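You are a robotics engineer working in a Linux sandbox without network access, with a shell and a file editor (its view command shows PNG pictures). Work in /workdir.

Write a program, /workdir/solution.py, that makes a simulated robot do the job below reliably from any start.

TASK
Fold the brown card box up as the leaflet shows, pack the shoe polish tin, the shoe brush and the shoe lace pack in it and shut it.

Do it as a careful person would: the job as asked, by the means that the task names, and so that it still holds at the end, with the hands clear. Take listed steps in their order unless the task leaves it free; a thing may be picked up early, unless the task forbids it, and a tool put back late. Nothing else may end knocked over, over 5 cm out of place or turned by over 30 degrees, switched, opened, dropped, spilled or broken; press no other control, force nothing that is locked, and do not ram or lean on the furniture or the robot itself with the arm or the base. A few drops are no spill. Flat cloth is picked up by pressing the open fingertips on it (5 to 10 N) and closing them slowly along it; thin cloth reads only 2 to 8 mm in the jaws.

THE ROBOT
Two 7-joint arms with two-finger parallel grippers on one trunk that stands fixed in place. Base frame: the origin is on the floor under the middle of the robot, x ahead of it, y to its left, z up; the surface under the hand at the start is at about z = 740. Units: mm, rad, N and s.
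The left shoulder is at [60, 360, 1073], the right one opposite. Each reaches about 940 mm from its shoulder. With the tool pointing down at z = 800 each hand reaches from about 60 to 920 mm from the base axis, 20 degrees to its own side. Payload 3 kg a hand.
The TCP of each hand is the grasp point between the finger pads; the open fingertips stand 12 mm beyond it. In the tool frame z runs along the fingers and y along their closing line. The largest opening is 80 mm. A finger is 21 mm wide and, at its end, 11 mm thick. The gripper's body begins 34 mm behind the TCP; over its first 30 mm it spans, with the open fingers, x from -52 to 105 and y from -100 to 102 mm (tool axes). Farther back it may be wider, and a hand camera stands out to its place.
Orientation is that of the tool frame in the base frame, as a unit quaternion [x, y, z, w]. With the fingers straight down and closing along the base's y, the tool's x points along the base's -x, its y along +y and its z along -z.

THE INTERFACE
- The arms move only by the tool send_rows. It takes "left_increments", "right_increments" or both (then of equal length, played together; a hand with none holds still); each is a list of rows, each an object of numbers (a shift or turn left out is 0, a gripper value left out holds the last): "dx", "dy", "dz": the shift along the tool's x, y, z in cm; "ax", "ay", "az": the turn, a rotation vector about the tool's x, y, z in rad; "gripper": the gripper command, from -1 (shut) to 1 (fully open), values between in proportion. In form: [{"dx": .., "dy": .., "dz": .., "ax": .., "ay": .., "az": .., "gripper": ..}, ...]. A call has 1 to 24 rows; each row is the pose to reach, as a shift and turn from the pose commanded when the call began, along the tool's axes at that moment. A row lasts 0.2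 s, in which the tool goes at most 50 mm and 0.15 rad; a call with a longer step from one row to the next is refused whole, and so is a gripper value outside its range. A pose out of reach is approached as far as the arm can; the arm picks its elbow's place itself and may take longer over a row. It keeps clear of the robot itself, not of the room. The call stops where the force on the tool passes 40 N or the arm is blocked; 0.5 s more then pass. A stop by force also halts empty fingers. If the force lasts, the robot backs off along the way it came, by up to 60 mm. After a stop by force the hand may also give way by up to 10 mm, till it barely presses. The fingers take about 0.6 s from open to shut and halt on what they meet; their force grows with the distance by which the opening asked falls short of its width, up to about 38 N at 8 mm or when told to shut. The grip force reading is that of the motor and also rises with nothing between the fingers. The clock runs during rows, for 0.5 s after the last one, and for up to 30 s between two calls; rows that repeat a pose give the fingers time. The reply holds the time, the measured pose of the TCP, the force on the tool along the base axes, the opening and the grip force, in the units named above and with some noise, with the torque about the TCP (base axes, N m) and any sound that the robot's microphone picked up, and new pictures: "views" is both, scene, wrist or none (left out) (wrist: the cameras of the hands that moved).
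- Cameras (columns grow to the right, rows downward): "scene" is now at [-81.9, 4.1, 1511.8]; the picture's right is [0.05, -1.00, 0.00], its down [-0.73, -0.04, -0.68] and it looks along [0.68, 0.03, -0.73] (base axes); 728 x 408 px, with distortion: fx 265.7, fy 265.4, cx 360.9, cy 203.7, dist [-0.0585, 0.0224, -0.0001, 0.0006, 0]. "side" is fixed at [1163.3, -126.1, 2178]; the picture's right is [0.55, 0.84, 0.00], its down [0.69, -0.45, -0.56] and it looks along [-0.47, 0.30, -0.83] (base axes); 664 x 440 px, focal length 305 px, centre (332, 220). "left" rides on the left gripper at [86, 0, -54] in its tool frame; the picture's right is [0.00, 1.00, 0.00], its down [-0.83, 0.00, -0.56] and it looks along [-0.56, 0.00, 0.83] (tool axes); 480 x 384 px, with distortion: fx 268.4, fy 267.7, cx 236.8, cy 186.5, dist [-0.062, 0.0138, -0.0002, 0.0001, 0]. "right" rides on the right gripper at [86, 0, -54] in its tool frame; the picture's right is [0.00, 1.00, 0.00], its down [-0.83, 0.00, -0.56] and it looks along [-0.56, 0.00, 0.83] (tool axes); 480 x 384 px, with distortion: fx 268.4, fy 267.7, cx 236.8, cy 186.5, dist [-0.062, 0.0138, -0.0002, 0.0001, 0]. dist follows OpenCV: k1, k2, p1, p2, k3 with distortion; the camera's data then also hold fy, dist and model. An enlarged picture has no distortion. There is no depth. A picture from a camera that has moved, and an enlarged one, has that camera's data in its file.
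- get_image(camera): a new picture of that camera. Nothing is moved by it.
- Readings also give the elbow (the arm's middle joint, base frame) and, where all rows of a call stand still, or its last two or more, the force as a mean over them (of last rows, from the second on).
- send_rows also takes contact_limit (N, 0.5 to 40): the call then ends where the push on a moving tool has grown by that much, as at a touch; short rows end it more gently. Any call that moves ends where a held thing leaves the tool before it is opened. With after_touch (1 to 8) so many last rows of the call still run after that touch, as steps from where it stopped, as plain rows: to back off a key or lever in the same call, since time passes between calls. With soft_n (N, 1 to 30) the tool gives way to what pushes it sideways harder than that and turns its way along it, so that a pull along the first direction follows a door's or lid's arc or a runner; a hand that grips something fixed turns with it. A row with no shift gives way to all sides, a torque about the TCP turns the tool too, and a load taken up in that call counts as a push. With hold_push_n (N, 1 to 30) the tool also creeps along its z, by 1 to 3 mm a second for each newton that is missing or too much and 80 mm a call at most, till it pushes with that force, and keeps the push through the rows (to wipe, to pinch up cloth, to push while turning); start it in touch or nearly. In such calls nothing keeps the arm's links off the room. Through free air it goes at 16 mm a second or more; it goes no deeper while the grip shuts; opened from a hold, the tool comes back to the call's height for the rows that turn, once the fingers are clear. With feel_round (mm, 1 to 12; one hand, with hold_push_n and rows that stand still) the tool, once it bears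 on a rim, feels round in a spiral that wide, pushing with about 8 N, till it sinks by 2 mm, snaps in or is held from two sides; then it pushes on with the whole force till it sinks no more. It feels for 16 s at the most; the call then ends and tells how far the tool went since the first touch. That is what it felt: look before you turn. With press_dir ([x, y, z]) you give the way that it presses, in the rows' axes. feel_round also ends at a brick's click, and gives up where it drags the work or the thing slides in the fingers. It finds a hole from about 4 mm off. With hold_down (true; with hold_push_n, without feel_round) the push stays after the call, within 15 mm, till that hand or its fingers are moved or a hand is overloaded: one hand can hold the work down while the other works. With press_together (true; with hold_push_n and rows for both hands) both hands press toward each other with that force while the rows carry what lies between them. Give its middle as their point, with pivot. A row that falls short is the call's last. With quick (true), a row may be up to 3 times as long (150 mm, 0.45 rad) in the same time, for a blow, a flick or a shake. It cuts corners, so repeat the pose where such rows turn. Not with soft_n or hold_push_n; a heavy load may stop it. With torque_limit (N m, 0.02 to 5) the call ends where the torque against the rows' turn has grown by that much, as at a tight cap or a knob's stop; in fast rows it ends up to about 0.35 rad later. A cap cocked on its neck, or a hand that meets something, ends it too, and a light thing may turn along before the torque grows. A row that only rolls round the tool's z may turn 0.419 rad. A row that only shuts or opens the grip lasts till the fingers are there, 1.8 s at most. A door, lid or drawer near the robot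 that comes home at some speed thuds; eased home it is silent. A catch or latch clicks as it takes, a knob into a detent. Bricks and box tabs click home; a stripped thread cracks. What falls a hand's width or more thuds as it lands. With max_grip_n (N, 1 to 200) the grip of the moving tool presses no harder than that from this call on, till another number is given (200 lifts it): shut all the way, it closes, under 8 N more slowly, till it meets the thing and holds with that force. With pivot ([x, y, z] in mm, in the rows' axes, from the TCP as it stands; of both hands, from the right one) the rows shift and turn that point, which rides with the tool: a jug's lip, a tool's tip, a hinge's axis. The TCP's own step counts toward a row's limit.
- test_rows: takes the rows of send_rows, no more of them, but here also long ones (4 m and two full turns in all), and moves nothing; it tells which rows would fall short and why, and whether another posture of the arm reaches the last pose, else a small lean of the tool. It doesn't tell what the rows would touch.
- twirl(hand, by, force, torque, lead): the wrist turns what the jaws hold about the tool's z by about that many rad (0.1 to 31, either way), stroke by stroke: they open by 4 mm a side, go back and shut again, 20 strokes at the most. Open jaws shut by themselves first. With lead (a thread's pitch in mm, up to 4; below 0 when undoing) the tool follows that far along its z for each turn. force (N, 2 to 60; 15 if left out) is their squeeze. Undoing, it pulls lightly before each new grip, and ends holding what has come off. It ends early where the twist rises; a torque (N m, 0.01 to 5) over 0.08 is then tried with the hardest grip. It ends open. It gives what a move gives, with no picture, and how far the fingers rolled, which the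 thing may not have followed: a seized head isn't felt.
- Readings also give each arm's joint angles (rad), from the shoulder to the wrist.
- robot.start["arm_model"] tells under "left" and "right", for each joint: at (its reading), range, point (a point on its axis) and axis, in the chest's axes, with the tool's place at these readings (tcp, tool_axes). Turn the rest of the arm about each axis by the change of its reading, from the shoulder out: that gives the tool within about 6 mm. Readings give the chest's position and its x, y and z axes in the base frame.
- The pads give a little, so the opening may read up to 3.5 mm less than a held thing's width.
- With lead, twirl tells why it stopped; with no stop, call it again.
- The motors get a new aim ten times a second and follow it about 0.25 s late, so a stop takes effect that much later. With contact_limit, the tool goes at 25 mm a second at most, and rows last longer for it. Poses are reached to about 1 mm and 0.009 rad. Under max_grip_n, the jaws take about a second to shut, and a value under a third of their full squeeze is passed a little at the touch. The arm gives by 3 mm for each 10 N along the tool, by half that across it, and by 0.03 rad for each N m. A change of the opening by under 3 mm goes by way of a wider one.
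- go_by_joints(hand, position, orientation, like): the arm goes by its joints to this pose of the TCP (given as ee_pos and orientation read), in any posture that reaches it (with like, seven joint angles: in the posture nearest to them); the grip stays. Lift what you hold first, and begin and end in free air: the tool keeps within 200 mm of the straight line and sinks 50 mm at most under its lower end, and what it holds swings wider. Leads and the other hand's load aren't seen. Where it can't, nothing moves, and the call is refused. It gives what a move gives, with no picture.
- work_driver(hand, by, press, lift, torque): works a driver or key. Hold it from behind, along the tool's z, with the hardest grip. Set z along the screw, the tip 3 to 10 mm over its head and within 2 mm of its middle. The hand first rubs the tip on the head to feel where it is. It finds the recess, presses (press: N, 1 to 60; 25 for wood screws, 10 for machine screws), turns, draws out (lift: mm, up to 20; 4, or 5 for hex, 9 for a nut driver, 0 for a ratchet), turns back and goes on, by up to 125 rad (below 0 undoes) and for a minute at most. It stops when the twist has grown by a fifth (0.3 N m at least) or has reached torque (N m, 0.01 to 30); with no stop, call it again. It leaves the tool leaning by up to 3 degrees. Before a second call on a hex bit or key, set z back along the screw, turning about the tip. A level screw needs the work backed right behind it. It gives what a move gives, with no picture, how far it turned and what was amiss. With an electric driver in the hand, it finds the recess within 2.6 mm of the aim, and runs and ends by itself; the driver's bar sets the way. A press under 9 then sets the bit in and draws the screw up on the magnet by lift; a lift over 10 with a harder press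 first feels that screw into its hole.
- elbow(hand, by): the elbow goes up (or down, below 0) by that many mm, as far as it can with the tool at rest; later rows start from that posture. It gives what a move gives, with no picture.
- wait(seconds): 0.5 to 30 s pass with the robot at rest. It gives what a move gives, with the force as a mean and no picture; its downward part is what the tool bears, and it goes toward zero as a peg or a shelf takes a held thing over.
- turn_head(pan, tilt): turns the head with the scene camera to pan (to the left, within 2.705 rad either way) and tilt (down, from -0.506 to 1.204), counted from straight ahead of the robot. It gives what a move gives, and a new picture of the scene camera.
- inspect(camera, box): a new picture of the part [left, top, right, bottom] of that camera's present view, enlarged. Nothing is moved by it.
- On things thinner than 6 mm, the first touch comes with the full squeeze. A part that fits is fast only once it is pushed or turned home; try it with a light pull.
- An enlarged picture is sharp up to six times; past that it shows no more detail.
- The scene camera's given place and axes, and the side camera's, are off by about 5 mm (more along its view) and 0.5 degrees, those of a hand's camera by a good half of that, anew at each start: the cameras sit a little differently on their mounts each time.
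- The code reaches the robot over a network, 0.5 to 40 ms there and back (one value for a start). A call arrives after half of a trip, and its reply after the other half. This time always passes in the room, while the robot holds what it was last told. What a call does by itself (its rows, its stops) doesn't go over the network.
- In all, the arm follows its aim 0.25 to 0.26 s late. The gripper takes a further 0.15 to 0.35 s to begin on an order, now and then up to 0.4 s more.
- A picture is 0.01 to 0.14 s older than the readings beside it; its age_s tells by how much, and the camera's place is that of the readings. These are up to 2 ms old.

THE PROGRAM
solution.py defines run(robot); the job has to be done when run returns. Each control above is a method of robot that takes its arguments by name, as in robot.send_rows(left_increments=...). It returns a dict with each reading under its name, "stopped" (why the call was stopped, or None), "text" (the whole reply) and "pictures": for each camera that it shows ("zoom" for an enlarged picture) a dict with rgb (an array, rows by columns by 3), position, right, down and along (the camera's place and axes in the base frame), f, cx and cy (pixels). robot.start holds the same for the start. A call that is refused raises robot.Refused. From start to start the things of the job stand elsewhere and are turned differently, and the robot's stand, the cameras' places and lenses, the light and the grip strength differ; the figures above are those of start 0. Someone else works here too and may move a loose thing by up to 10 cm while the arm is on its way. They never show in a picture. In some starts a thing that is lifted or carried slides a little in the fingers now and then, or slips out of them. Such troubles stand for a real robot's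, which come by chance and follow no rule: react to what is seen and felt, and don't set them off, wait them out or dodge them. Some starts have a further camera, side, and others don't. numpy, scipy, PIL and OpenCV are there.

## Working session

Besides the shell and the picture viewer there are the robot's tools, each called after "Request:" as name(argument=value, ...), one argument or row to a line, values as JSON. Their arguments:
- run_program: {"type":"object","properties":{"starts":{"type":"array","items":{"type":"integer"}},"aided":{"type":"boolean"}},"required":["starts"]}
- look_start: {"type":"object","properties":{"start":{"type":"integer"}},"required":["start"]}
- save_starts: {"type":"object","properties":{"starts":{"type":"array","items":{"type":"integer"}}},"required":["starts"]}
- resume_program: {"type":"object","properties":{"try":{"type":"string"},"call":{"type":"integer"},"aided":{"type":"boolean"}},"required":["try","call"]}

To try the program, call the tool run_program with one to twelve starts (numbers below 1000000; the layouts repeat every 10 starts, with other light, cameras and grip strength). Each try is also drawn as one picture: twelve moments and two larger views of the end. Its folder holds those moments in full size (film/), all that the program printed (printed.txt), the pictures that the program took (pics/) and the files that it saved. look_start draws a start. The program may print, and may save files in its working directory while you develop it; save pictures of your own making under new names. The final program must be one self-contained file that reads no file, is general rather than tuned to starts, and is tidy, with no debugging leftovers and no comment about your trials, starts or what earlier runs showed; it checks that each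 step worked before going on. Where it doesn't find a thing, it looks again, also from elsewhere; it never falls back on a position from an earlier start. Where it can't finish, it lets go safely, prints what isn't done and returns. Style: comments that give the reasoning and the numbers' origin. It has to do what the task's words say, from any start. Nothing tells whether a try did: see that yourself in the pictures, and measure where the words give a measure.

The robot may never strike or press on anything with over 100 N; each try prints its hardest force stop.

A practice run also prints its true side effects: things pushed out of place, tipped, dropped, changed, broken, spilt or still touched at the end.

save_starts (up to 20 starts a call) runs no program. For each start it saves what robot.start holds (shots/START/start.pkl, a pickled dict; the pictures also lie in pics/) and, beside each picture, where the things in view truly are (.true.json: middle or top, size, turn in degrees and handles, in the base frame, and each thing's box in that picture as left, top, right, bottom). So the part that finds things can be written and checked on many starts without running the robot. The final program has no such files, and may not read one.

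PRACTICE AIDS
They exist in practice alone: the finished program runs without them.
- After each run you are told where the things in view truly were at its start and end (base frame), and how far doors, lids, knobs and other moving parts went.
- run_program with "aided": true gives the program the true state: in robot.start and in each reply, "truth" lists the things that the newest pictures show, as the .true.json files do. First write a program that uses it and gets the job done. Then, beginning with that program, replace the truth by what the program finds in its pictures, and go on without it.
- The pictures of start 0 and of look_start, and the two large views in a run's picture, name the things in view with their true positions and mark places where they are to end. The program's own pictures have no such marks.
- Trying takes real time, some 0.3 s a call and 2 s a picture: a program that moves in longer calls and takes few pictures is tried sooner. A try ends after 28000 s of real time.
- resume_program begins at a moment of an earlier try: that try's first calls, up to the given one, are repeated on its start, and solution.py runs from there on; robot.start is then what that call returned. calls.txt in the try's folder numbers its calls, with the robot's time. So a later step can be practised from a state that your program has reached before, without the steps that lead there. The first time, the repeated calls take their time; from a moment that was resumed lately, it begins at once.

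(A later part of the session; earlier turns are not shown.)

```bash
cd /workdir; ls; ls dev dev/v1; wc -l dev/v1/*; cat dev/v1/a_motion.py
```

```text
__pycache__
dev
pics
runs
shots
solution.py
start0
dev:
base.py
chk.py
e1.py
fake.py
fake_hooks.py
kin.py
lg.py
m_steps_040.py
m_steps_043.py
mk.sh
mont.py
v1
v1_old
vis.py
vt.py

dev/v1:
a_motion.py
b_blank.py
c_vision.py
k_look.py
m_steps.py
y_dev.py
z_run.py
  164 dev/v1/a_motion.py
   46 dev/v1/b_blank.py
  355 dev/v1/c_vision.py
   57 dev/v1/k_look.py
  461 dev/v1/m_steps.py
  107 dev/v1/y_dev.py
    8 dev/v1/z_run.py
 1198 total
import numpy as np
import cv2
from collections import namedtuple
from scipy.spatial.transform import Rotation

SIDE = {'left': 1, 'right': -1}
OTHER = {'left': 'right', 'right': 'left'}
DOWN = np.diag([-1.0, 1.0, -1.0])
TIP = 12.0
CARD = 2.0

Pose = namedtuple('Pose', 'tip yaw lean gap')


class Failure(Exception):
    pass


def turn(vector):
    return Rotation.from_rotvec(np.asarray(vector, float)).as_matrix()


def sind(a):
    return np.sin(np.radians(a))


def cosd(a):
    return np.cos(np.radians(a))


def axes(pose):
    return turn(np.radians([pose.lean[1], -pose.lean[0], 0])) @ turn([0, 0, np.radians(pose.yaw)]) @ DOWN


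def blend(a, b, t):
    gap = b.gap if a.gap is None or b.gap is None else a.gap + (b.gap - a.gap) * t
    return Pose(a.tip + (b.tip - a.tip) * t, a.yaw + (b.yaw - a.yaw) * t, a.lean + (b.lean - a.lean) * t, gap)


def pose_from(hand, tip, frame, gap):
    z = frame[:, 2]
    slant = np.hypot(z[0], z[1])
    lean = np.degrees(np.arctan2(slant, -z[2])) * z[:2] / max(slant, 1e-9)
    flat = turn(np.radians([lean[1], -lean[0], 0])).T @ frame @ DOWN
    yaw = np.degrees(np.arctan2(flat[1, 0], flat[0, 0]))
    middle = -50.0 * SIDE[hand]
    return Pose(np.asarray(tip, float), (yaw - middle + 180) % 360 - 180 + middle, lean, gap)


class Arms:
    def __init__(self, robot):
        self.robot = robot
        self.reply = robot.start
        self.aim = {hand: self.measured(hand, self.gap(hand)) for hand in SIDE}
        self.mounts = {hand: np.zeros(6) for hand in SIDE}

    def measured(self, hand, gap=None):
        frame = Rotation.from_quat(self.reply[hand + '_orientation']).as_matrix()
        return pose_from(hand, np.array(self.reply[hand + '_ee_pos']) + TIP * frame[:, 2], frame, gap)

    def gap(self, hand):
        return float(self.reply[hand + '_finger_gap'])

    def force(self, hand):
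        return np.array(self.reply.get(hand + '_mean force', self.reply[hand + '_contact_force']), float)

    def rows(self, hand, poses):
        frame = axes(self.aim[hand])
        origin = self.aim[hand].tip - TIP * frame[:, 2]
        rows = []
        for pose in poses:
            goal = axes(pose)
            shift = frame.T @ (pose.tip - TIP * goal[:, 2] - origin) / 10
            spin = Rotation.from_matrix(frame.T @ goal).as_rotvec()
            row = dict(zip(('dx', 'dy', 'dz', 'ax', 'ay', 'az'), map(float, np.r_[shift, spin])))
            if pose.gap is not None:
                row['gripper'] = float(np.clip(pose.gap / 40 - 1, -1, 1))
            rows.append(row)
        return rows

    def steps(self, a, b, step):
        spin = Rotation.from_matrix(axes(a).T @ axes(b)).magnitude()
        spin = max(spin, np.radians(np.hypot(abs(b.yaw - a.yaw), np.linalg.norm(b.lean - a.lean))))
        return int(max(1, np.ceil(np.linalg.norm(b.tip - a.tip) / step), np.ceil(spin / 0.135)))

    def attempt(self, step=40.0, **given):
        ways = {hand: given.pop(hand) for hand in SIDE if hand in given}
        ways = {hand: [way] if isinstance(way, Pose) else list(way) for hand, way in ways.items()}
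        legs = max(len(way) for way in ways.values())
        paths = {hand: [] for hand in ways}
        at = {hand: self.aim[hand] for hand in ways}
        for leg in range(legs):
            goal = {hand: way[min(leg, len(way) - 1)] for hand, way in ways.items()}
            count = max(self.steps(at[hand], goal[hand], step) for hand in ways)
            for hand in ways:
                paths[hand] += [blend(at[hand], goal[hand], (k + 1) / count) for k in range(count)]
            at = goal
        total = len(next(iter(paths.values())))
        for first in range(0, total, 24):
            part = {hand: path[first:first + 24] for hand, path in paths.items()}
            options = dict(given)
            if first + 24 < total:
                options.pop('views', None)
            self.reply = self.robot.send_rows(**{hand + '_increments': self.rows(hand, poses) for hand, poses in part.items()}, **options)
            if self.reply['stopped'] or 'out of reach' in self.reply['text']:
                for hand in SIDE if self.reply['stopped'] else part:
                    self.aim[hand] = self.measured(hand, self.aim[hand].gap)
                return False
            for hand, poses in part.items():
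                gap = self.aim[hand].gap if poses[-1].gap is None else poses[-1].gap
                self.aim[hand] = poses[-1]._replace(gap=gap)
        return True

    def move(self, step=40.0, **given):
        if not self.attempt(step, **given):
            raise Failure(self.reply['stopped'] or 'a pose is out of reach')

    def grip(self, hand, gap, **options):
        self.aim[hand] = self.aim[hand]._replace(gap=gap)
        self.move(**{hand: self.aim[hand]}, **options)
        return self.gap(hand)

    def wait(self, seconds):
        self.reply = self.robot.wait(seconds=seconds)

    def views(self):
        """The hands' pictures in the newest reply."""
        poses = {hand: self.measured(hand, self.gap(hand)) for hand in SIDE}
        return [View(picture, hand, self.mounts[hand], poses) for hand, picture in self.reply['pictures'].items() if hand in SIDE]

    def visit(self, step=40.0, **ways):
        """Moves, lets the trunk settle for two rows, and gives the views of the hands that moved."""
        ways = {hand: [way] if isinstance(way, Pose) else list(way) for hand, way in ways.items()}
        legs = max(len(way) for way in ways.values()) + 2
        self.move(step, views='wrist', **{hand: way + way[-1:] * (legs - len(way)) for hand, way in ways.items()})
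        return self.views()

    def raised(self, hand, by, gap=None):
        pose = self.aim[hand]
        return pose._replace(tip=pose.tip + [0, 0, by], gap=pose.gap if gap is None else gap)


class Box:
    def __init__(self, origin, yaw, angles=None):
        self.origin, self.yaw, self.angles = np.array(origin, float), float(yaw), angles or {}
        self.frame = turn([0, 0, np.radians(yaw)])

    def bent(self, angles):
        return Box(self.origin, self.yaw, {**self.angles, **angles})

    def point(self, u, v, h=0.0):
        return self.origin + self.frame @ [u, v, h]

    def local(self, x, y):
        return (np.array([x, y]) - self.origin[:2]) @ self.frame[:2, :2]

    def pose(self, u, v, h, yaw=0.0, lean=(0.0, 0.0), gap=None):
        return Pose(self.point(u, v, h), self.yaw + yaw, self.frame[:2, :2] @ np.array(lean, float), gap)

    def rolled(self, hand, pose, v, degrees):
        spin = turn(self.frame[:, 0] * np.radians(degrees))
        pivot = self.point(0, v, 0)
        return pose_from(hand, pivot + spin @ (pose.tip - pivot), spin @ axes(pose), pose.gap)
```

```bash
cd /workdir; cat dev/v1/m_steps.py
```

```text
PITCH = 36.0


def under_edge(box, crease, length, angle):
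    """finger under the front edge of whatever turns about the crease at u"""
    edge = np.array([crease, 0.0]) + length * np.array([-cosd(angle), sind(angle)])
    slope = max(90 - PITCH, angle)
    u, h = edge + 16 * np.array([cosd(slope), -sind(slope)]) - 10.5 * np.array([cosd(PITCH), sind(PITCH)])
    return box.pose(u, -66, h, 0, (PITCH, 0), 0)


def push_front(box, theta, r=38):
    """finger pose that holds the front wall at theta, touching it r from the crease"""
    d = np.array([-cosd(theta), sind(theta)]); n = np.array([sind(theta), cosd(theta)])
    e = np.array([cosd(PITCH), sind(PITCH)])
    touch = np.array([-48.5, 1.0]) + r * d - 1.0 * n
    u, h = touch - 10.5 * e * np.clip(sind(theta + PITCH) * 4, -1, 1)
    return box.pose(u, -66, h, 0, (PITCH, 0), 0)


def raise_front(a, box):
    back = lambda h: box.pose(68, 36, h, -180, (-20, 0), 56)
    hold = lambda h: box.pose(14, 44, h, -180, (-14, 0), 44)
    clear = box.pose(-116, -66, -24, 0, (PITCH, 0), 0)
    a.move(left=back(70), right=box.pose(-116, -120, 60, 0, (15, 0), 0))
    a.move(left=back(12), right=clear)
    a.move(step=5, left=back(-2.5))
    a.move(step=15, right=[under_edge(box, 48.5, 149, t) for t in (-2, 10, 25, 40, 56)])
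    a.wait(2.5)
    away = under_edge(box, 48.5, 149, 20)
    a.move(step=20, right=[under_edge(box, 48.5, 149, t) for t in (42, 30, 20)] + [away._replace(tip=away.tip + box.frame @ [-35, 0, -5]), clear._replace(tip=clear.tip + box.frame @ [-15, 0, 0])])
    a.move(step=20, left=[back(45), hold(45), hold(25)])
    a.move(step=6, left=hold(-3.5))
    a.move(step=8, right=[clear] + [under_edge(box, -48.5, 52, t) for t in (0, 20, 40, 55)] + [push_front(box, t) for t in (75, 90, 105, 122)])
    for t in (134, 137, 140, 143, 146):
        a.move(step=5, right=[push_front(box, t)] * 3)
        if np.linalg.norm(a.force('right')) > 3: break
    a.wait(3)
    a.move(step=12, right=[push_front(box, t, 40) for t in (120, 100, 65)])
    a.move(right=[box.pose(-90, -150, 100, -30, (10, 10), 0)])


def flap_hold(box, hand, h):
    s = SIDE[hand]
    return box.pose(0, 172 * s, h, -90 * s, (0, -10 * s), 64)


def push_back(box, theta, s=-1):
    d = np.array([cosd(theta), sind(theta)]); n = np.array([-sind(theta), cosd(theta)])
    lean = np.interp(theta, (20, 40), (48, 60))
    v = np.interp(theta, (20, 40), (-99, -92))
    ramp = 10.5 * sind(lean) + (117 + v + 10.5 * cosd(lean)) * cosd(lean) / sind(lean)
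    reach = 11.5 * sind(theta) + max(ramp * cosd(theta), -9 * cosd(theta)) + 1
    u, h = np.array([48.5, 1.0]) + np.interp(theta, (20, 80, 140), (116, 98, 86)) * d - reach * n
    return box.pose(u, -v * s, max(h, 11.5), 90 * s, (0, -lean * s), 0)


def press(a, hand, touch, depth=6.5):
    """lands slowly at the pose where the fingertips just touch, then presses depth deeper"""
    at = lambda dz: touch._replace(tip=touch.tip + [0, 0, dz])
    a.move(step=12, **{hand: at(4)})
    for attempt in range(3):
        a.attempt(step=2, **{hand: at(-depth)})
        if a.force(hand)[2] > 1.3 * depth and not a.reply['stopped']:
            break


def raise_back(a, box):
    hold = lambda h: box.pose(-14, 20, h, 0, (0, 0), 50)
    under = push_back(box, 17)
    aside = under._replace(tip=under.tip + box.frame @ [0, -42, 0])
    a.move(right=[box.pose(60, -175, 90, -90, (0, 45), 0), aside._replace(tip=aside.tip + [0, 0, 22])])
    a.move(step=6, right=aside)
    a.move(step=15, right=under)
    a.move(left=[a.raised('left', 85), hold(85), hold(25)])
    press(a, 'left', hold(2))
    a.move(step=12, right=[push_back(box, t) for t in (25, 35, 50, 65, 78)])
    a.wait(1.5)
    a.move(step=20, right=[push_back(box, t) for t in (60, 45, 33)])
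    a.move(left=[hold(75), flap_hold(box, 'left', 75)])
    finish_back(a, box)


def lead_back(box, theta, gap=80, s=-1):
    """open hand astride the right wing, the rear pad holding the lid at theta"""
    d = np.array([cosd(theta), sind(theta)]); n = np.array([-sind(theta), cosd(theta)])
    lean = np.interp(theta, (35, 60), (60, 72))
    v = np.interp(theta, (35, 60), (-97, -90))
    ramp = 10.5 * sind(lean) + (117 + v + 10.5 * cosd(lean)) * cosd(lean) / sind(lean)
    u, h = np.array([48.5, 1.0]) + np.interp(theta, (20, 80, 140), (116, 104, 98)) * d - n
    return box.pose(u - gap / 2, -v * s, h - np.interp(theta, (75, 105), (ramp, -10)), 90 * s, (0, -lean * s), gap)


def aside(box, pose, dv):
    return pose._replace(tip=pose.tip + box.frame @ [0, dv, 0])


def finish_back(a, box):
    a.move(right=aside(box, a.aim['right'], -45))
    a.move(right=aside(box, lead_back(box, 32), -45))
    a.grip('right', 80)
    press(a, 'left', flap_hold(box, 'left', 3.8), 8)
    expect(bW=(38, 45, 60, 75, 90, 105, 120))
    a.move(step=15, right=[lead_back(box, t) for t in (32, 45, 60, 75, 90, 105, 120)])
    expect(bW=(132, 140))
    a.move(step=15, right=[lead_back(box, t) for t in (132, 143)])
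    a.move(step=15, right=[lead_back(box, t) for t in (148,)])
    a.wait(7)
    expect(bW=(130, 115, 100, 90, 81))
    a.move(step=20, right=[lead_back(box, t) for t in (130, 115, 100, 90, 75)])
    a.move(right=aside(box, a.aim['right'], -70))
    a.move(step=15, left=a.raised('left', 50))


def fold_ears(a, box, hand):
    s, other = SIDE[hand], OTHER[hand]
    def at(u, v, gap, h=12, lean=42):
        return box.pose(u, v * s, h, 90 * s, (0, -lean * s), gap)
    def post(u, v, h=15, lean=0):
        return box.pose(u, v * s, h, 0, (lean, 0), 0)
    a.move(**{hand: [station(box, hand), station(box, hand, 90, 42, 80), at(28, 170, 80, 70)],
              other: [station(box, other), station(box, other, -90, 10, 64), flap_hold(box, other, 60)]})
    a.move(**{hand: at(28, 145, 80, 32), other: flap_hold(box, other, 20)})
    press(a, other, flap_hold(box, other, 3.8), 8)
    a.move(step=8, **{hand: at(28, 120, 80)})
    expect(hand, sbE=[15])
    a.grip(hand, 30)
    expect(hand, sbE=[42, 70, 90])
    a.move(step=8, **{hand: [at(12, 108, 30), at(4, 96, 30, 16, 52)] + [at(4, 86, 30, 23, 60)] * 5})
    expect(hand, sbE=[47])
    a.move(step=25, **{hand: [at(0, 125, 30, 26, 56), at(0, 150, 30, 30), at(-76, 150, 0, 30)]})
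    expect(hand, sfE=[0, 25, 50, 72])
    a.move(step=8, **{hand: [at(-76, 120, 0), at(-48, 118, 0), at(-33, 108, 0), at(-25, 96, 0, 14, 48)] + [at(-25, 96, 0, 14, 48)] * 3})
    expect(hand, sfE=[36])
    a.move(step=25, **{hand: [at(-42, 128, 0, 18), at(-68, 165, 0, 55, 20), post(-68, 165, 55, 10), post(20, 155, 45, 16)]})
    a.move(step=12, **{hand: [post(20, 132, 15, 16)]})
    expect(hand, sbE=[50, 70, 100, 125, 150])
    a.move(step=8, **{hand: [post(20, 120, 15, 16), post(9, 102, 15, 16), post(8, 82, 15, 16), post(13, 66, 15, 16), post(23, 56, 15, 16)]})
    a.wait(2.5)
    expect(hand, sbE=[120, 83])
    a.move(step=15, **{hand: [post(10, 70, 15, 16), post(6, 112, 17, 16)]})
    a.move(step=20, **{hand: [post(0, 148, 20), post(-32, 148)]})
    expect(hand, sfE=[36, 52, 82, 105, 125, 150])
    a.move(step=8, **{hand: [post(-36, 126), post(-25, 112), post(-14, 94), post(-12, 76), post(-15, 66), post(-24, 56)]})
    a.wait(2.5)
    expect(hand, sfE=[120, 83])
    a.move(step=15, **{hand: [post(-12, 70), post(-10, 112)]})
    a.move(**{hand: post(-10, 170, 70), other: flap_hold(box, other, 60)})


def front_pinch(box, hand, angle, r, gap, lean=28):
    """fingers astride the front wall standing at angle, tips r from its crease"""
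    s = SIDE[hand]
    upright = box.pose(-48.5, 52 * s, 1 + r, -90 * s, (0, -lean * s), gap)
    spin = turn(box.frame[:, 1] * np.radians(angle - 90))
    pivot = box.point(-48.5, 0, 1)
    return pose_from(hand, pivot + spin @ (upright.tip - pivot), spin @ axes(upright), gap)


def pitched(box, hand, pose, u, h, degrees):
    spin = turn(box.frame[:, 1] * np.radians(degrees))
    pivot = box.point(u, 0, h)
    return pose_from(hand, pivot + spin @ (pose.tip - pivot), spin @ axes(pose), pose.gap)


def wing_pinch(box, hand, angle, out, gap, lean=66):
    s = SIDE[hand]
    return pitched(box, hand, box.pose(48.5, (82 + out) * s, 110, 90 * s, (0, -lean * s), gap), 48.5, 1, 90 - angle)


def roll_in(a, box, hand, u=-7):
    s = SIDE[hand]
    def fork(w, h, tilt, gap):
        """fingers along v, the inner pad's tip corner at w inside the side crease"""
        w, h = np.array([w, h]) - gap / 2 * np.array([cosd(tilt), sind(tilt)])
        return box.pose(u, (81 - w) * s, h, 0, (0, -tilt * s), gap)
    a.move(**{hand: [box.pose(-10, 215 * s, 60, 45 * s, (0, -35 * s), 34), fork(-115, 62, 27, 34)]})
    expect(hand, soW=[45, 60, 83])
    a.move(step=14, **{hand: [fork(-72, 60, 27, 34), fork(-42, 76, 27, 34), fork(-12, 84, 25, 34)]})
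    expect(hand, soW=[90], sWt=[20, 46], siW=[10, 15])
    a.move(step=8, **{hand: [fork(10, 80, 25, 34), fork(23, 68, 25, 34)]})
    expect(hand, sWt=[65], siW=[23])
    a.move(step=6, **{hand: [fork(28, 56, 25, 34)]})
    expect(hand, sWt=[75], siW=[35, 65])
    a.move(step=6, **{hand: [fork(30, 43, 15, 34), fork(31, 26, 0, 34)]})
    a.move(step=3, **{hand: [fork(28, 26, 0, 34)]})
    a.grip(hand, 22)
    expect(hand, sWt=[80], siW=[75, 85])
    a.move(step=5, **{hand: [fork(19, 24, 0, 22), fork(18, 13, 0, 22)]})
    a.move(step=3, **{hand: [fork(13.5, 13, 0, 22)]})
    a.grip(hand, 4)
    a.move(step=1.5, **{hand: [fork(13.5, -3, 0, 4)] * 3})
    for attempt in range(12):
        if a.reply.get('heard'):
            break
        more = np.clip((28 - a.force(hand)[2]) / 2.2, -2, 3)
        a.move(step=1, **{hand: [a.raised(hand, -more)] * 15})
    a.grip(hand, 40)
    a.move(**{hand: [box.pose(u, 79 * s, 75, 0, (0, 0), 40), box.pose(-75, 180 * s, 90, 0, (0, 0), 40)]})


def raise_side(a, box, hand, first):
    s, other = SIDE[hand], OTHER[hand]
    def scoop(alpha, r, lean):
        """side posture, the upper tip corner on the flap's outside r from the side crease"""
        w, h = np.array([-r * cosd(alpha) - sind(alpha), 1 + r * sind(alpha) - cosd(alpha)]) - 10.5 * np.array([cosd(lean), sind(lean)])
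        return box.pose(-22, (81 - w) * s, h, 90 * s, (0, -lean * s), 0)
    def low(v, h):
        return box.pose(-22, v * s, h, 90 * s, (0, -36 * s), 0)
    front = 80 if first else 86
    if first:
        behind = lead_back(box, 64, 80, s)
        a.move(**{other: [station(box, other), station(box, other, -90, 28, 36), front_pinch(box, other, 76, 90, 36)],
                  hand: [station(box, hand), station(box, hand, 90, 40, 80), aside(box, behind, 70 * s)]})
        a.move(step=15, **{other: front_pinch(box, other, 76, 35, 36), hand: behind})
        a.grip(other, 0)
        expect(bW=[80, 91, 91, 91, 80], fW=[80])
        a.move(step=10, **{other: front_pinch(box, other, 80, 35, 0), hand: [lead_back(box, t, 80, s) for t in (80, 97, 97, 97, 72)]})
        a.move(**{hand: [aside(box, a.aim[hand], 70 * s), low(210, 60)]})
    else:
        a.grip(hand, 30)
        a.move(**{hand: [front_pinch(box, hand, 86, 75, 30), box.pose(-68, 190 * s, 80, -90 * s, (0, -10 * s), 30), box.pose(-68, 210 * s, 70, 90 * s, (0, -36 * s), 0), low(210, 60)],
                  other: [station(box, other), box.pose(-75, -180 * s, 90, 90 * s, (0, 20 * s), 36), front_pinch(box, other, 86, 90, 36)]})
        a.move(step=15, **{other: front_pinch(box, other, 86, 35, 36)})
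        a.grip(other, 0)
    a.move(step=15, **{hand: low(210, 13)})
    held = front_pinch(box, other, front, 35, 0)
    a.move(step=5, **{other: [box.rolled(other, held, -81 * s, t * s) for t in (4, 8)]})
    a.move(step=12, **{hand: low(172, 13)})
    a.move(step=8, **{other: [box.rolled(other, held, -81 * s, 4 * s), held], hand: [low(172, 18), scoop(15, 86, 42)]})
    expect(hand, soW=[30, 45, 60, 75, 90], sfE=90, sbE=90)
    a.move(step=10, **{hand: [scoop(30, 80, 52), scoop(45, 72, 58), scoop(60, 60, 60), scoop(75, 42, 60), scoop(90, 32, 61)]})
    expect(fW=[86])
    a.move(step=5, **{other: front_pinch(box, other, 86, 35, 0)})
    a.wait(1)
    expect(hand, soW=[70, 48, 45])
    a.move(step=20, **{hand: [scoop(70, 44, 60), scoop(48, 70, 60), box.pose(-22, 190 * s, 45, 90 * s, (0, -55 * s), 0)]})


def leave_front(a, box, hand):
    s = SIDE[hand]
    a.grip(hand, 30)
    a.move(**{hand: [front_pinch(box, hand, 86, 75, 30), box.pose(-68, 190 * s, 80, -90 * s, (0, -10 * s), 30)]})


WIDTH = {'lace pack': 30, 'brush': 26, 'tin': 50}
# Each thing's place (u, v) in the box, the fingertips' height over its underside, and their height at the release.
BERTH = {'lace pack': (0, -31, 8, 11.5), 'brush': (2, 31, 9, 12.5), 'tin': (-3, 2, 10, 26)}


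def inside(box, place):
    return np.all(np.abs(box.local(*place[:2])) < [47, 76])


def find(a, box, name):
    def tours():
        yield a.views()
        yield a.visit(**{hand: [station(box, hand), lookout(box, hand)] for hand in SIDE})
        for u, v, yaw in ((0, 300, 0), (130, 260, -90)):
            yield a.visit(**{hand: [station(box, hand), box.pose(u, v * s, 200, yaw * s, (0, 0), 80)] for hand, s in SIDE.items()})
    for views in tours():
        for view in views:
            place = spot(view, box, name)
            if place is not None:
                return place
    raise Failure('the %s is nowhere to be seen' % name)


def pick(a, box, hand, name, place):
    s, width = SIDE[hand], WIDTH[name]
    u, _, height, _ = BERTH[name]
    def over(h, gap):
        yaw = box.yaw if name == 'tin' else (place[2] + 90 + 60 * s) % 180 - 90 - 60 * s
        return Pose(np.r_[place[:2] + (-3 - u) * ray(yaw), TABLE + h], yaw, np.zeros(2), gap)
    a.move(**{hand: station(box, hand, gap=80)})
    for attempt in range(4):
        view, = a.visit(**{hand: over(70, 80)})
        place, before = spot(view, box, name), place
        if place is None:
            return False
        if np.linalg.norm(place[:2] - before[:2]) < 10:
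            break
    a.move(step=15, **{hand: over(32, width + 20)})
    if a.attempt(step=5, contact_limit=5, **{hand: over(height, width + 20)}) and a.grip(hand, 0, max_grip_n=20) > width - 12:
        return True
    a.grip(hand, width + 20)
    a.move(**{hand: a.raised(hand, 60)})
    return False


def put_in(a, box, hand, name):
    s, width = SIDE[hand], WIDTH[name]
    _, v, _, release = BERTH[name]
    gate = lambda h: box.pose(-8, 205 * s, h, 0, (0, 0), 0)
    at = lambda h, gap: box.pose(-3, v, h, 0, (0, -3 * s if v * s < 25 else 0), gap)
    if not a.attempt(step=25, **{hand: [a.raised(hand, 34), gate(43), gate(85), at(85, 0), at(release + 25, 0)]}):
        a.visit(**{hand: a.raised(hand, 60, 80)})
        return
    a.attempt(step=5, contact_limit=5, **{hand: at(release, 0)})
    a.grip(hand, width + 8)
    a.move(step=20, max_grip_n=200, **{hand: at(75, width + 8)})
    a.visit(**{hand: at(100, 80)})


def make_room(a, box, hand):
    at = lambda h, gap: box.pose(-4, 2, h, 0, (0, -3 * SIDE[hand]), gap)
    a.move(**{hand: [at(75, 0)] * 3})
    a.move(step=15, **{hand: at(34, 0)})
    if a.attempt(step=5, contact_limit=5, **{hand: at(13, 0)}):
        a.move(**{hand: [at(13, g) for g in np.linspace(6, 36, 6)] + [at(13, 36)] * 3})
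        a.grip(hand, 20)
    a.move(**{hand: at(75, 20)})
    a.visit(**{hand: at(100, 80)})


def pack(a, box):
    hand = 'right'
    for name in BERTH:
        for attempt in range(6):
            place = find(a, box, name)
            if inside(box, place):
                break
            if name == 'tin' and not attempt:
                make_room(a, box, hand)
            hand = 'left' if box.local(*place[:2])[1] > 0 else 'right'
            a.move(**{OTHER[hand]: [station(box, OTHER[hand]), aside(box, station(box, OTHER[hand]), -45 * SIDE[hand])]})
            if pick(a, box, hand, name, place):
                put_in(a, box, hand, name)
        else:
            raise Failure('the %s is not in the box' % name)


HINGE = np.array([54.0, 53.2])
ACROSS = 0


def ray(angle):
    return np.array([cosd(angle), sind(angle)])


def on_lid(box, hand, theta, along, ahead, v, yaw, lean, gap):
    s = SIDE[hand]
    upright = box.pose(HINGE[0] - ahead, v * s, HINGE[1] + along, yaw * s, (0, -lean * s), gap)
    return pitched(box, hand, upright, *HINGE, 90 - theta)


def at_wing(box, hand, along, pad, out, gap):
    return on_lid(box, hand, 84, along, pad - gap / 2, 73 + out, 90, 76, gap)


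def at_tuck(box, hand, pad, out, gap):
    return on_lid(box, hand, 84, 95 + out, pad - gap / 2, ACROSS, -90, 0, gap)


def way_to_tuck(box, hand):
    s = SIDE[hand]
    return [box.pose(-45, 210 * s, 170, 0, (0, 0), 50), box.pose(0, 160 * s, 215, -90 * s, (0, 0), 50), at_tuck(box, hand, 25, 65, 50)]


def way_to_wing(box, hand):
    s = SIDE[hand]
    return [box.pose(-45, 230 * s, 120, 90 * s, (0, -30 * s), 80), at_wing(box, hand, 60, -22, 92, 80)]


def hold_tuck(a, box, hand):
    a.move(step=20, **{hand: at_tuck(box, hand, 25, 15, 50)})
    a.grip(hand, 0)


def fold_wing(a, box, hand, along, gap):
    at = lambda *place: at_wing(box, hand, *place)
    a.move(step=20, **{hand: at(60, -20, 29, 80)})
    expect(hand, sw=[24, 54, 82, 110, 136])
    a.move(step=8, **{hand: [at(60, 2, 28, 80), at(60, 16, 20, 80), at(60, 24, 6, 80), at(along, 24, -9, 80), at(along, 20, -19, 80)]})
    expect(hand, sw=[136, 152])
    a.move(step=5, **{hand: [at(along, 20, -19, 28)] + [at(along, gap - 1, -19, gap)] * 4})


def leave_wing(a, box, hand, along):
    expect(hand, sw=[100, 89])
    a.move(step=5, **{hand: [at_wing(box, hand, along, 50, -19, 80)] * 3})
    a.move(step=25, **{hand: [at_wing(box, hand, 60, 50, 20, 80), at_wing(box, hand, 60, 30, 92, 80)]})


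def fold_tuck(a, box, hand):
    at = lambda *place: at_tuck(box, hand, *place)
    corner = HINGE + 95 * ray(84)
    held = at(0, 15, 0)
    expect(tuck=[20, 40, 65, 65, 40])
    a.move(step=10, **{hand: [pitched(box, hand, held, *corner, -t) for t in (20, 40, 65, 65, 65, 65, 38)]})
    a.grip(hand, 20)
    expect(tuck=[33])
    a.move(**{hand: [pitched(box, hand, at(10, 55, 20), *corner, -35), at(14, 58, 60)]})
    expect(tuck=[40, 54, 82, 106])
    a.move(step=6, **{hand: [at(16, 36, 60), at(20, 22, 60), at(30, 8, 60), at(34, -6, 60)]})
    a.move(step=3, **{hand: at(34, -6, 41)})


def close_lid(a, box, hand):
    s = SIDE[hand]
    gap = 41
    def carry(theta, slant):
        pitch = theta - 90 - slant
        u, h = HINGE + 89.5 * ray(theta) + min(34, gap * cosd(slant) - 1) * ray(theta + 90) + gap / 2 * ray(pitch)
        return box.pose(u, ACROSS * s, h, -90 * s, (pitch, 0), gap)
    def on_top(theta, pitch):
        u, h = HINGE + 63 * ray(theta) + ray(theta - 90) - gap / 2 * ray(pitch)
        return box.pose(u, ACROSS * s, h, -90 * s, (pitch, 0), gap)
    for ts in (((95, 12), (105, 24)), ((115, 31), (135, 34)), ((146, 36), (157, 39))):
        expect(Lid=[t - 84 for t, _ in ts])
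        a.move(step=6, **{hand: [carry(*t) for t in ts]})
    expect(Lid=[79, 86], tuck=[92, 88])
    a.move(step=4, **{hand: [on_top(163, 17), on_top(170, 8)]})
    expect(Lid=[96], tuck=[88])
    a.move(step=3, **{hand: [on_top(180, -10)]})
    for k in range(4):
        a.move(step=1, **{hand: [a.raised(hand, -2)] * 6})
        if a.force(hand)[2] > 5: break
    a.wait(4)
    a.move(step=4, **{hand: a.raised(hand, 40)})
    a.move(**{hand: [a.raised(hand, 60), box.pose(-20, 215 * s, 150, -45 * s, (0, 0), 0)]})


def shut(a, box):
    a.move(right=[station(box, 'right')] + way_to_tuck(box, 'right'), left=[station(box, 'left')] + way_to_wing(box, 'left'))
    hold_tuck(a, box, 'right')
    fold_wing(a, box, 'left', 60, 8.5)
    leave_wing(a, box, 'left', 60)
    a.grip('right', 50)
    a.move(right=way_to_tuck(box, 'right')[::-1], left=[a.aim['left']] + way_to_wing(box, 'left')[::-1])
    box = look(a, box, {'left wing': 90}, ['lid'])
    a.move(left=[station(box, 'left')] + way_to_tuck(box, 'left'), right=[station(box, 'right')] + way_to_wing(box, 'right'))
    hold_tuck(a, box, 'left')
    fold_wing(a, box, 'right', 40, 13)
    fold_tuck(a, box, 'left')
    leave_wing(a, box, 'right', 40)
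    close_lid(a, box, 'left')
    return look(a, box.bent({'right wing': 90, 'tuck': 88, 'back': 90}), {'lid': 90})


def fold_and_pack(a):
    box, goal = survey(a)
    box = drag(a, box, goal)
    raise_front(a, box)
    raise_back(a, box)
    box = look(a, box, {'front': 81, 'back': 81}, ['lid'])
    for hand in ('right', 'left'):
        fold_ears(a, box, hand)
        box = look(a, box, {hand + ' front ear': 84, hand + ' back ear': 84}, ['front', 'back'])
    for hand in ('right', 'left'):
        raise_side(a, box, hand, hand == 'right')
        roll_in(a, box, hand)
        box = box.bent({'front': 86, 'back': 85, hand + ' front ear': 89, hand + ' back ear': 89, hand + ' top': 90})
        if hand == 'left':
            leave_front(a, box, 'right')
        box = look(a, box, {hand + ' outer': 90, hand + ' inner': 90}, ['back', 'lid'], [hand] if hand == 'right' else SIDE)
    pack(a, box)
    box = look(a, box, None, ['back', 'lid'])
    shut(a, box)
```

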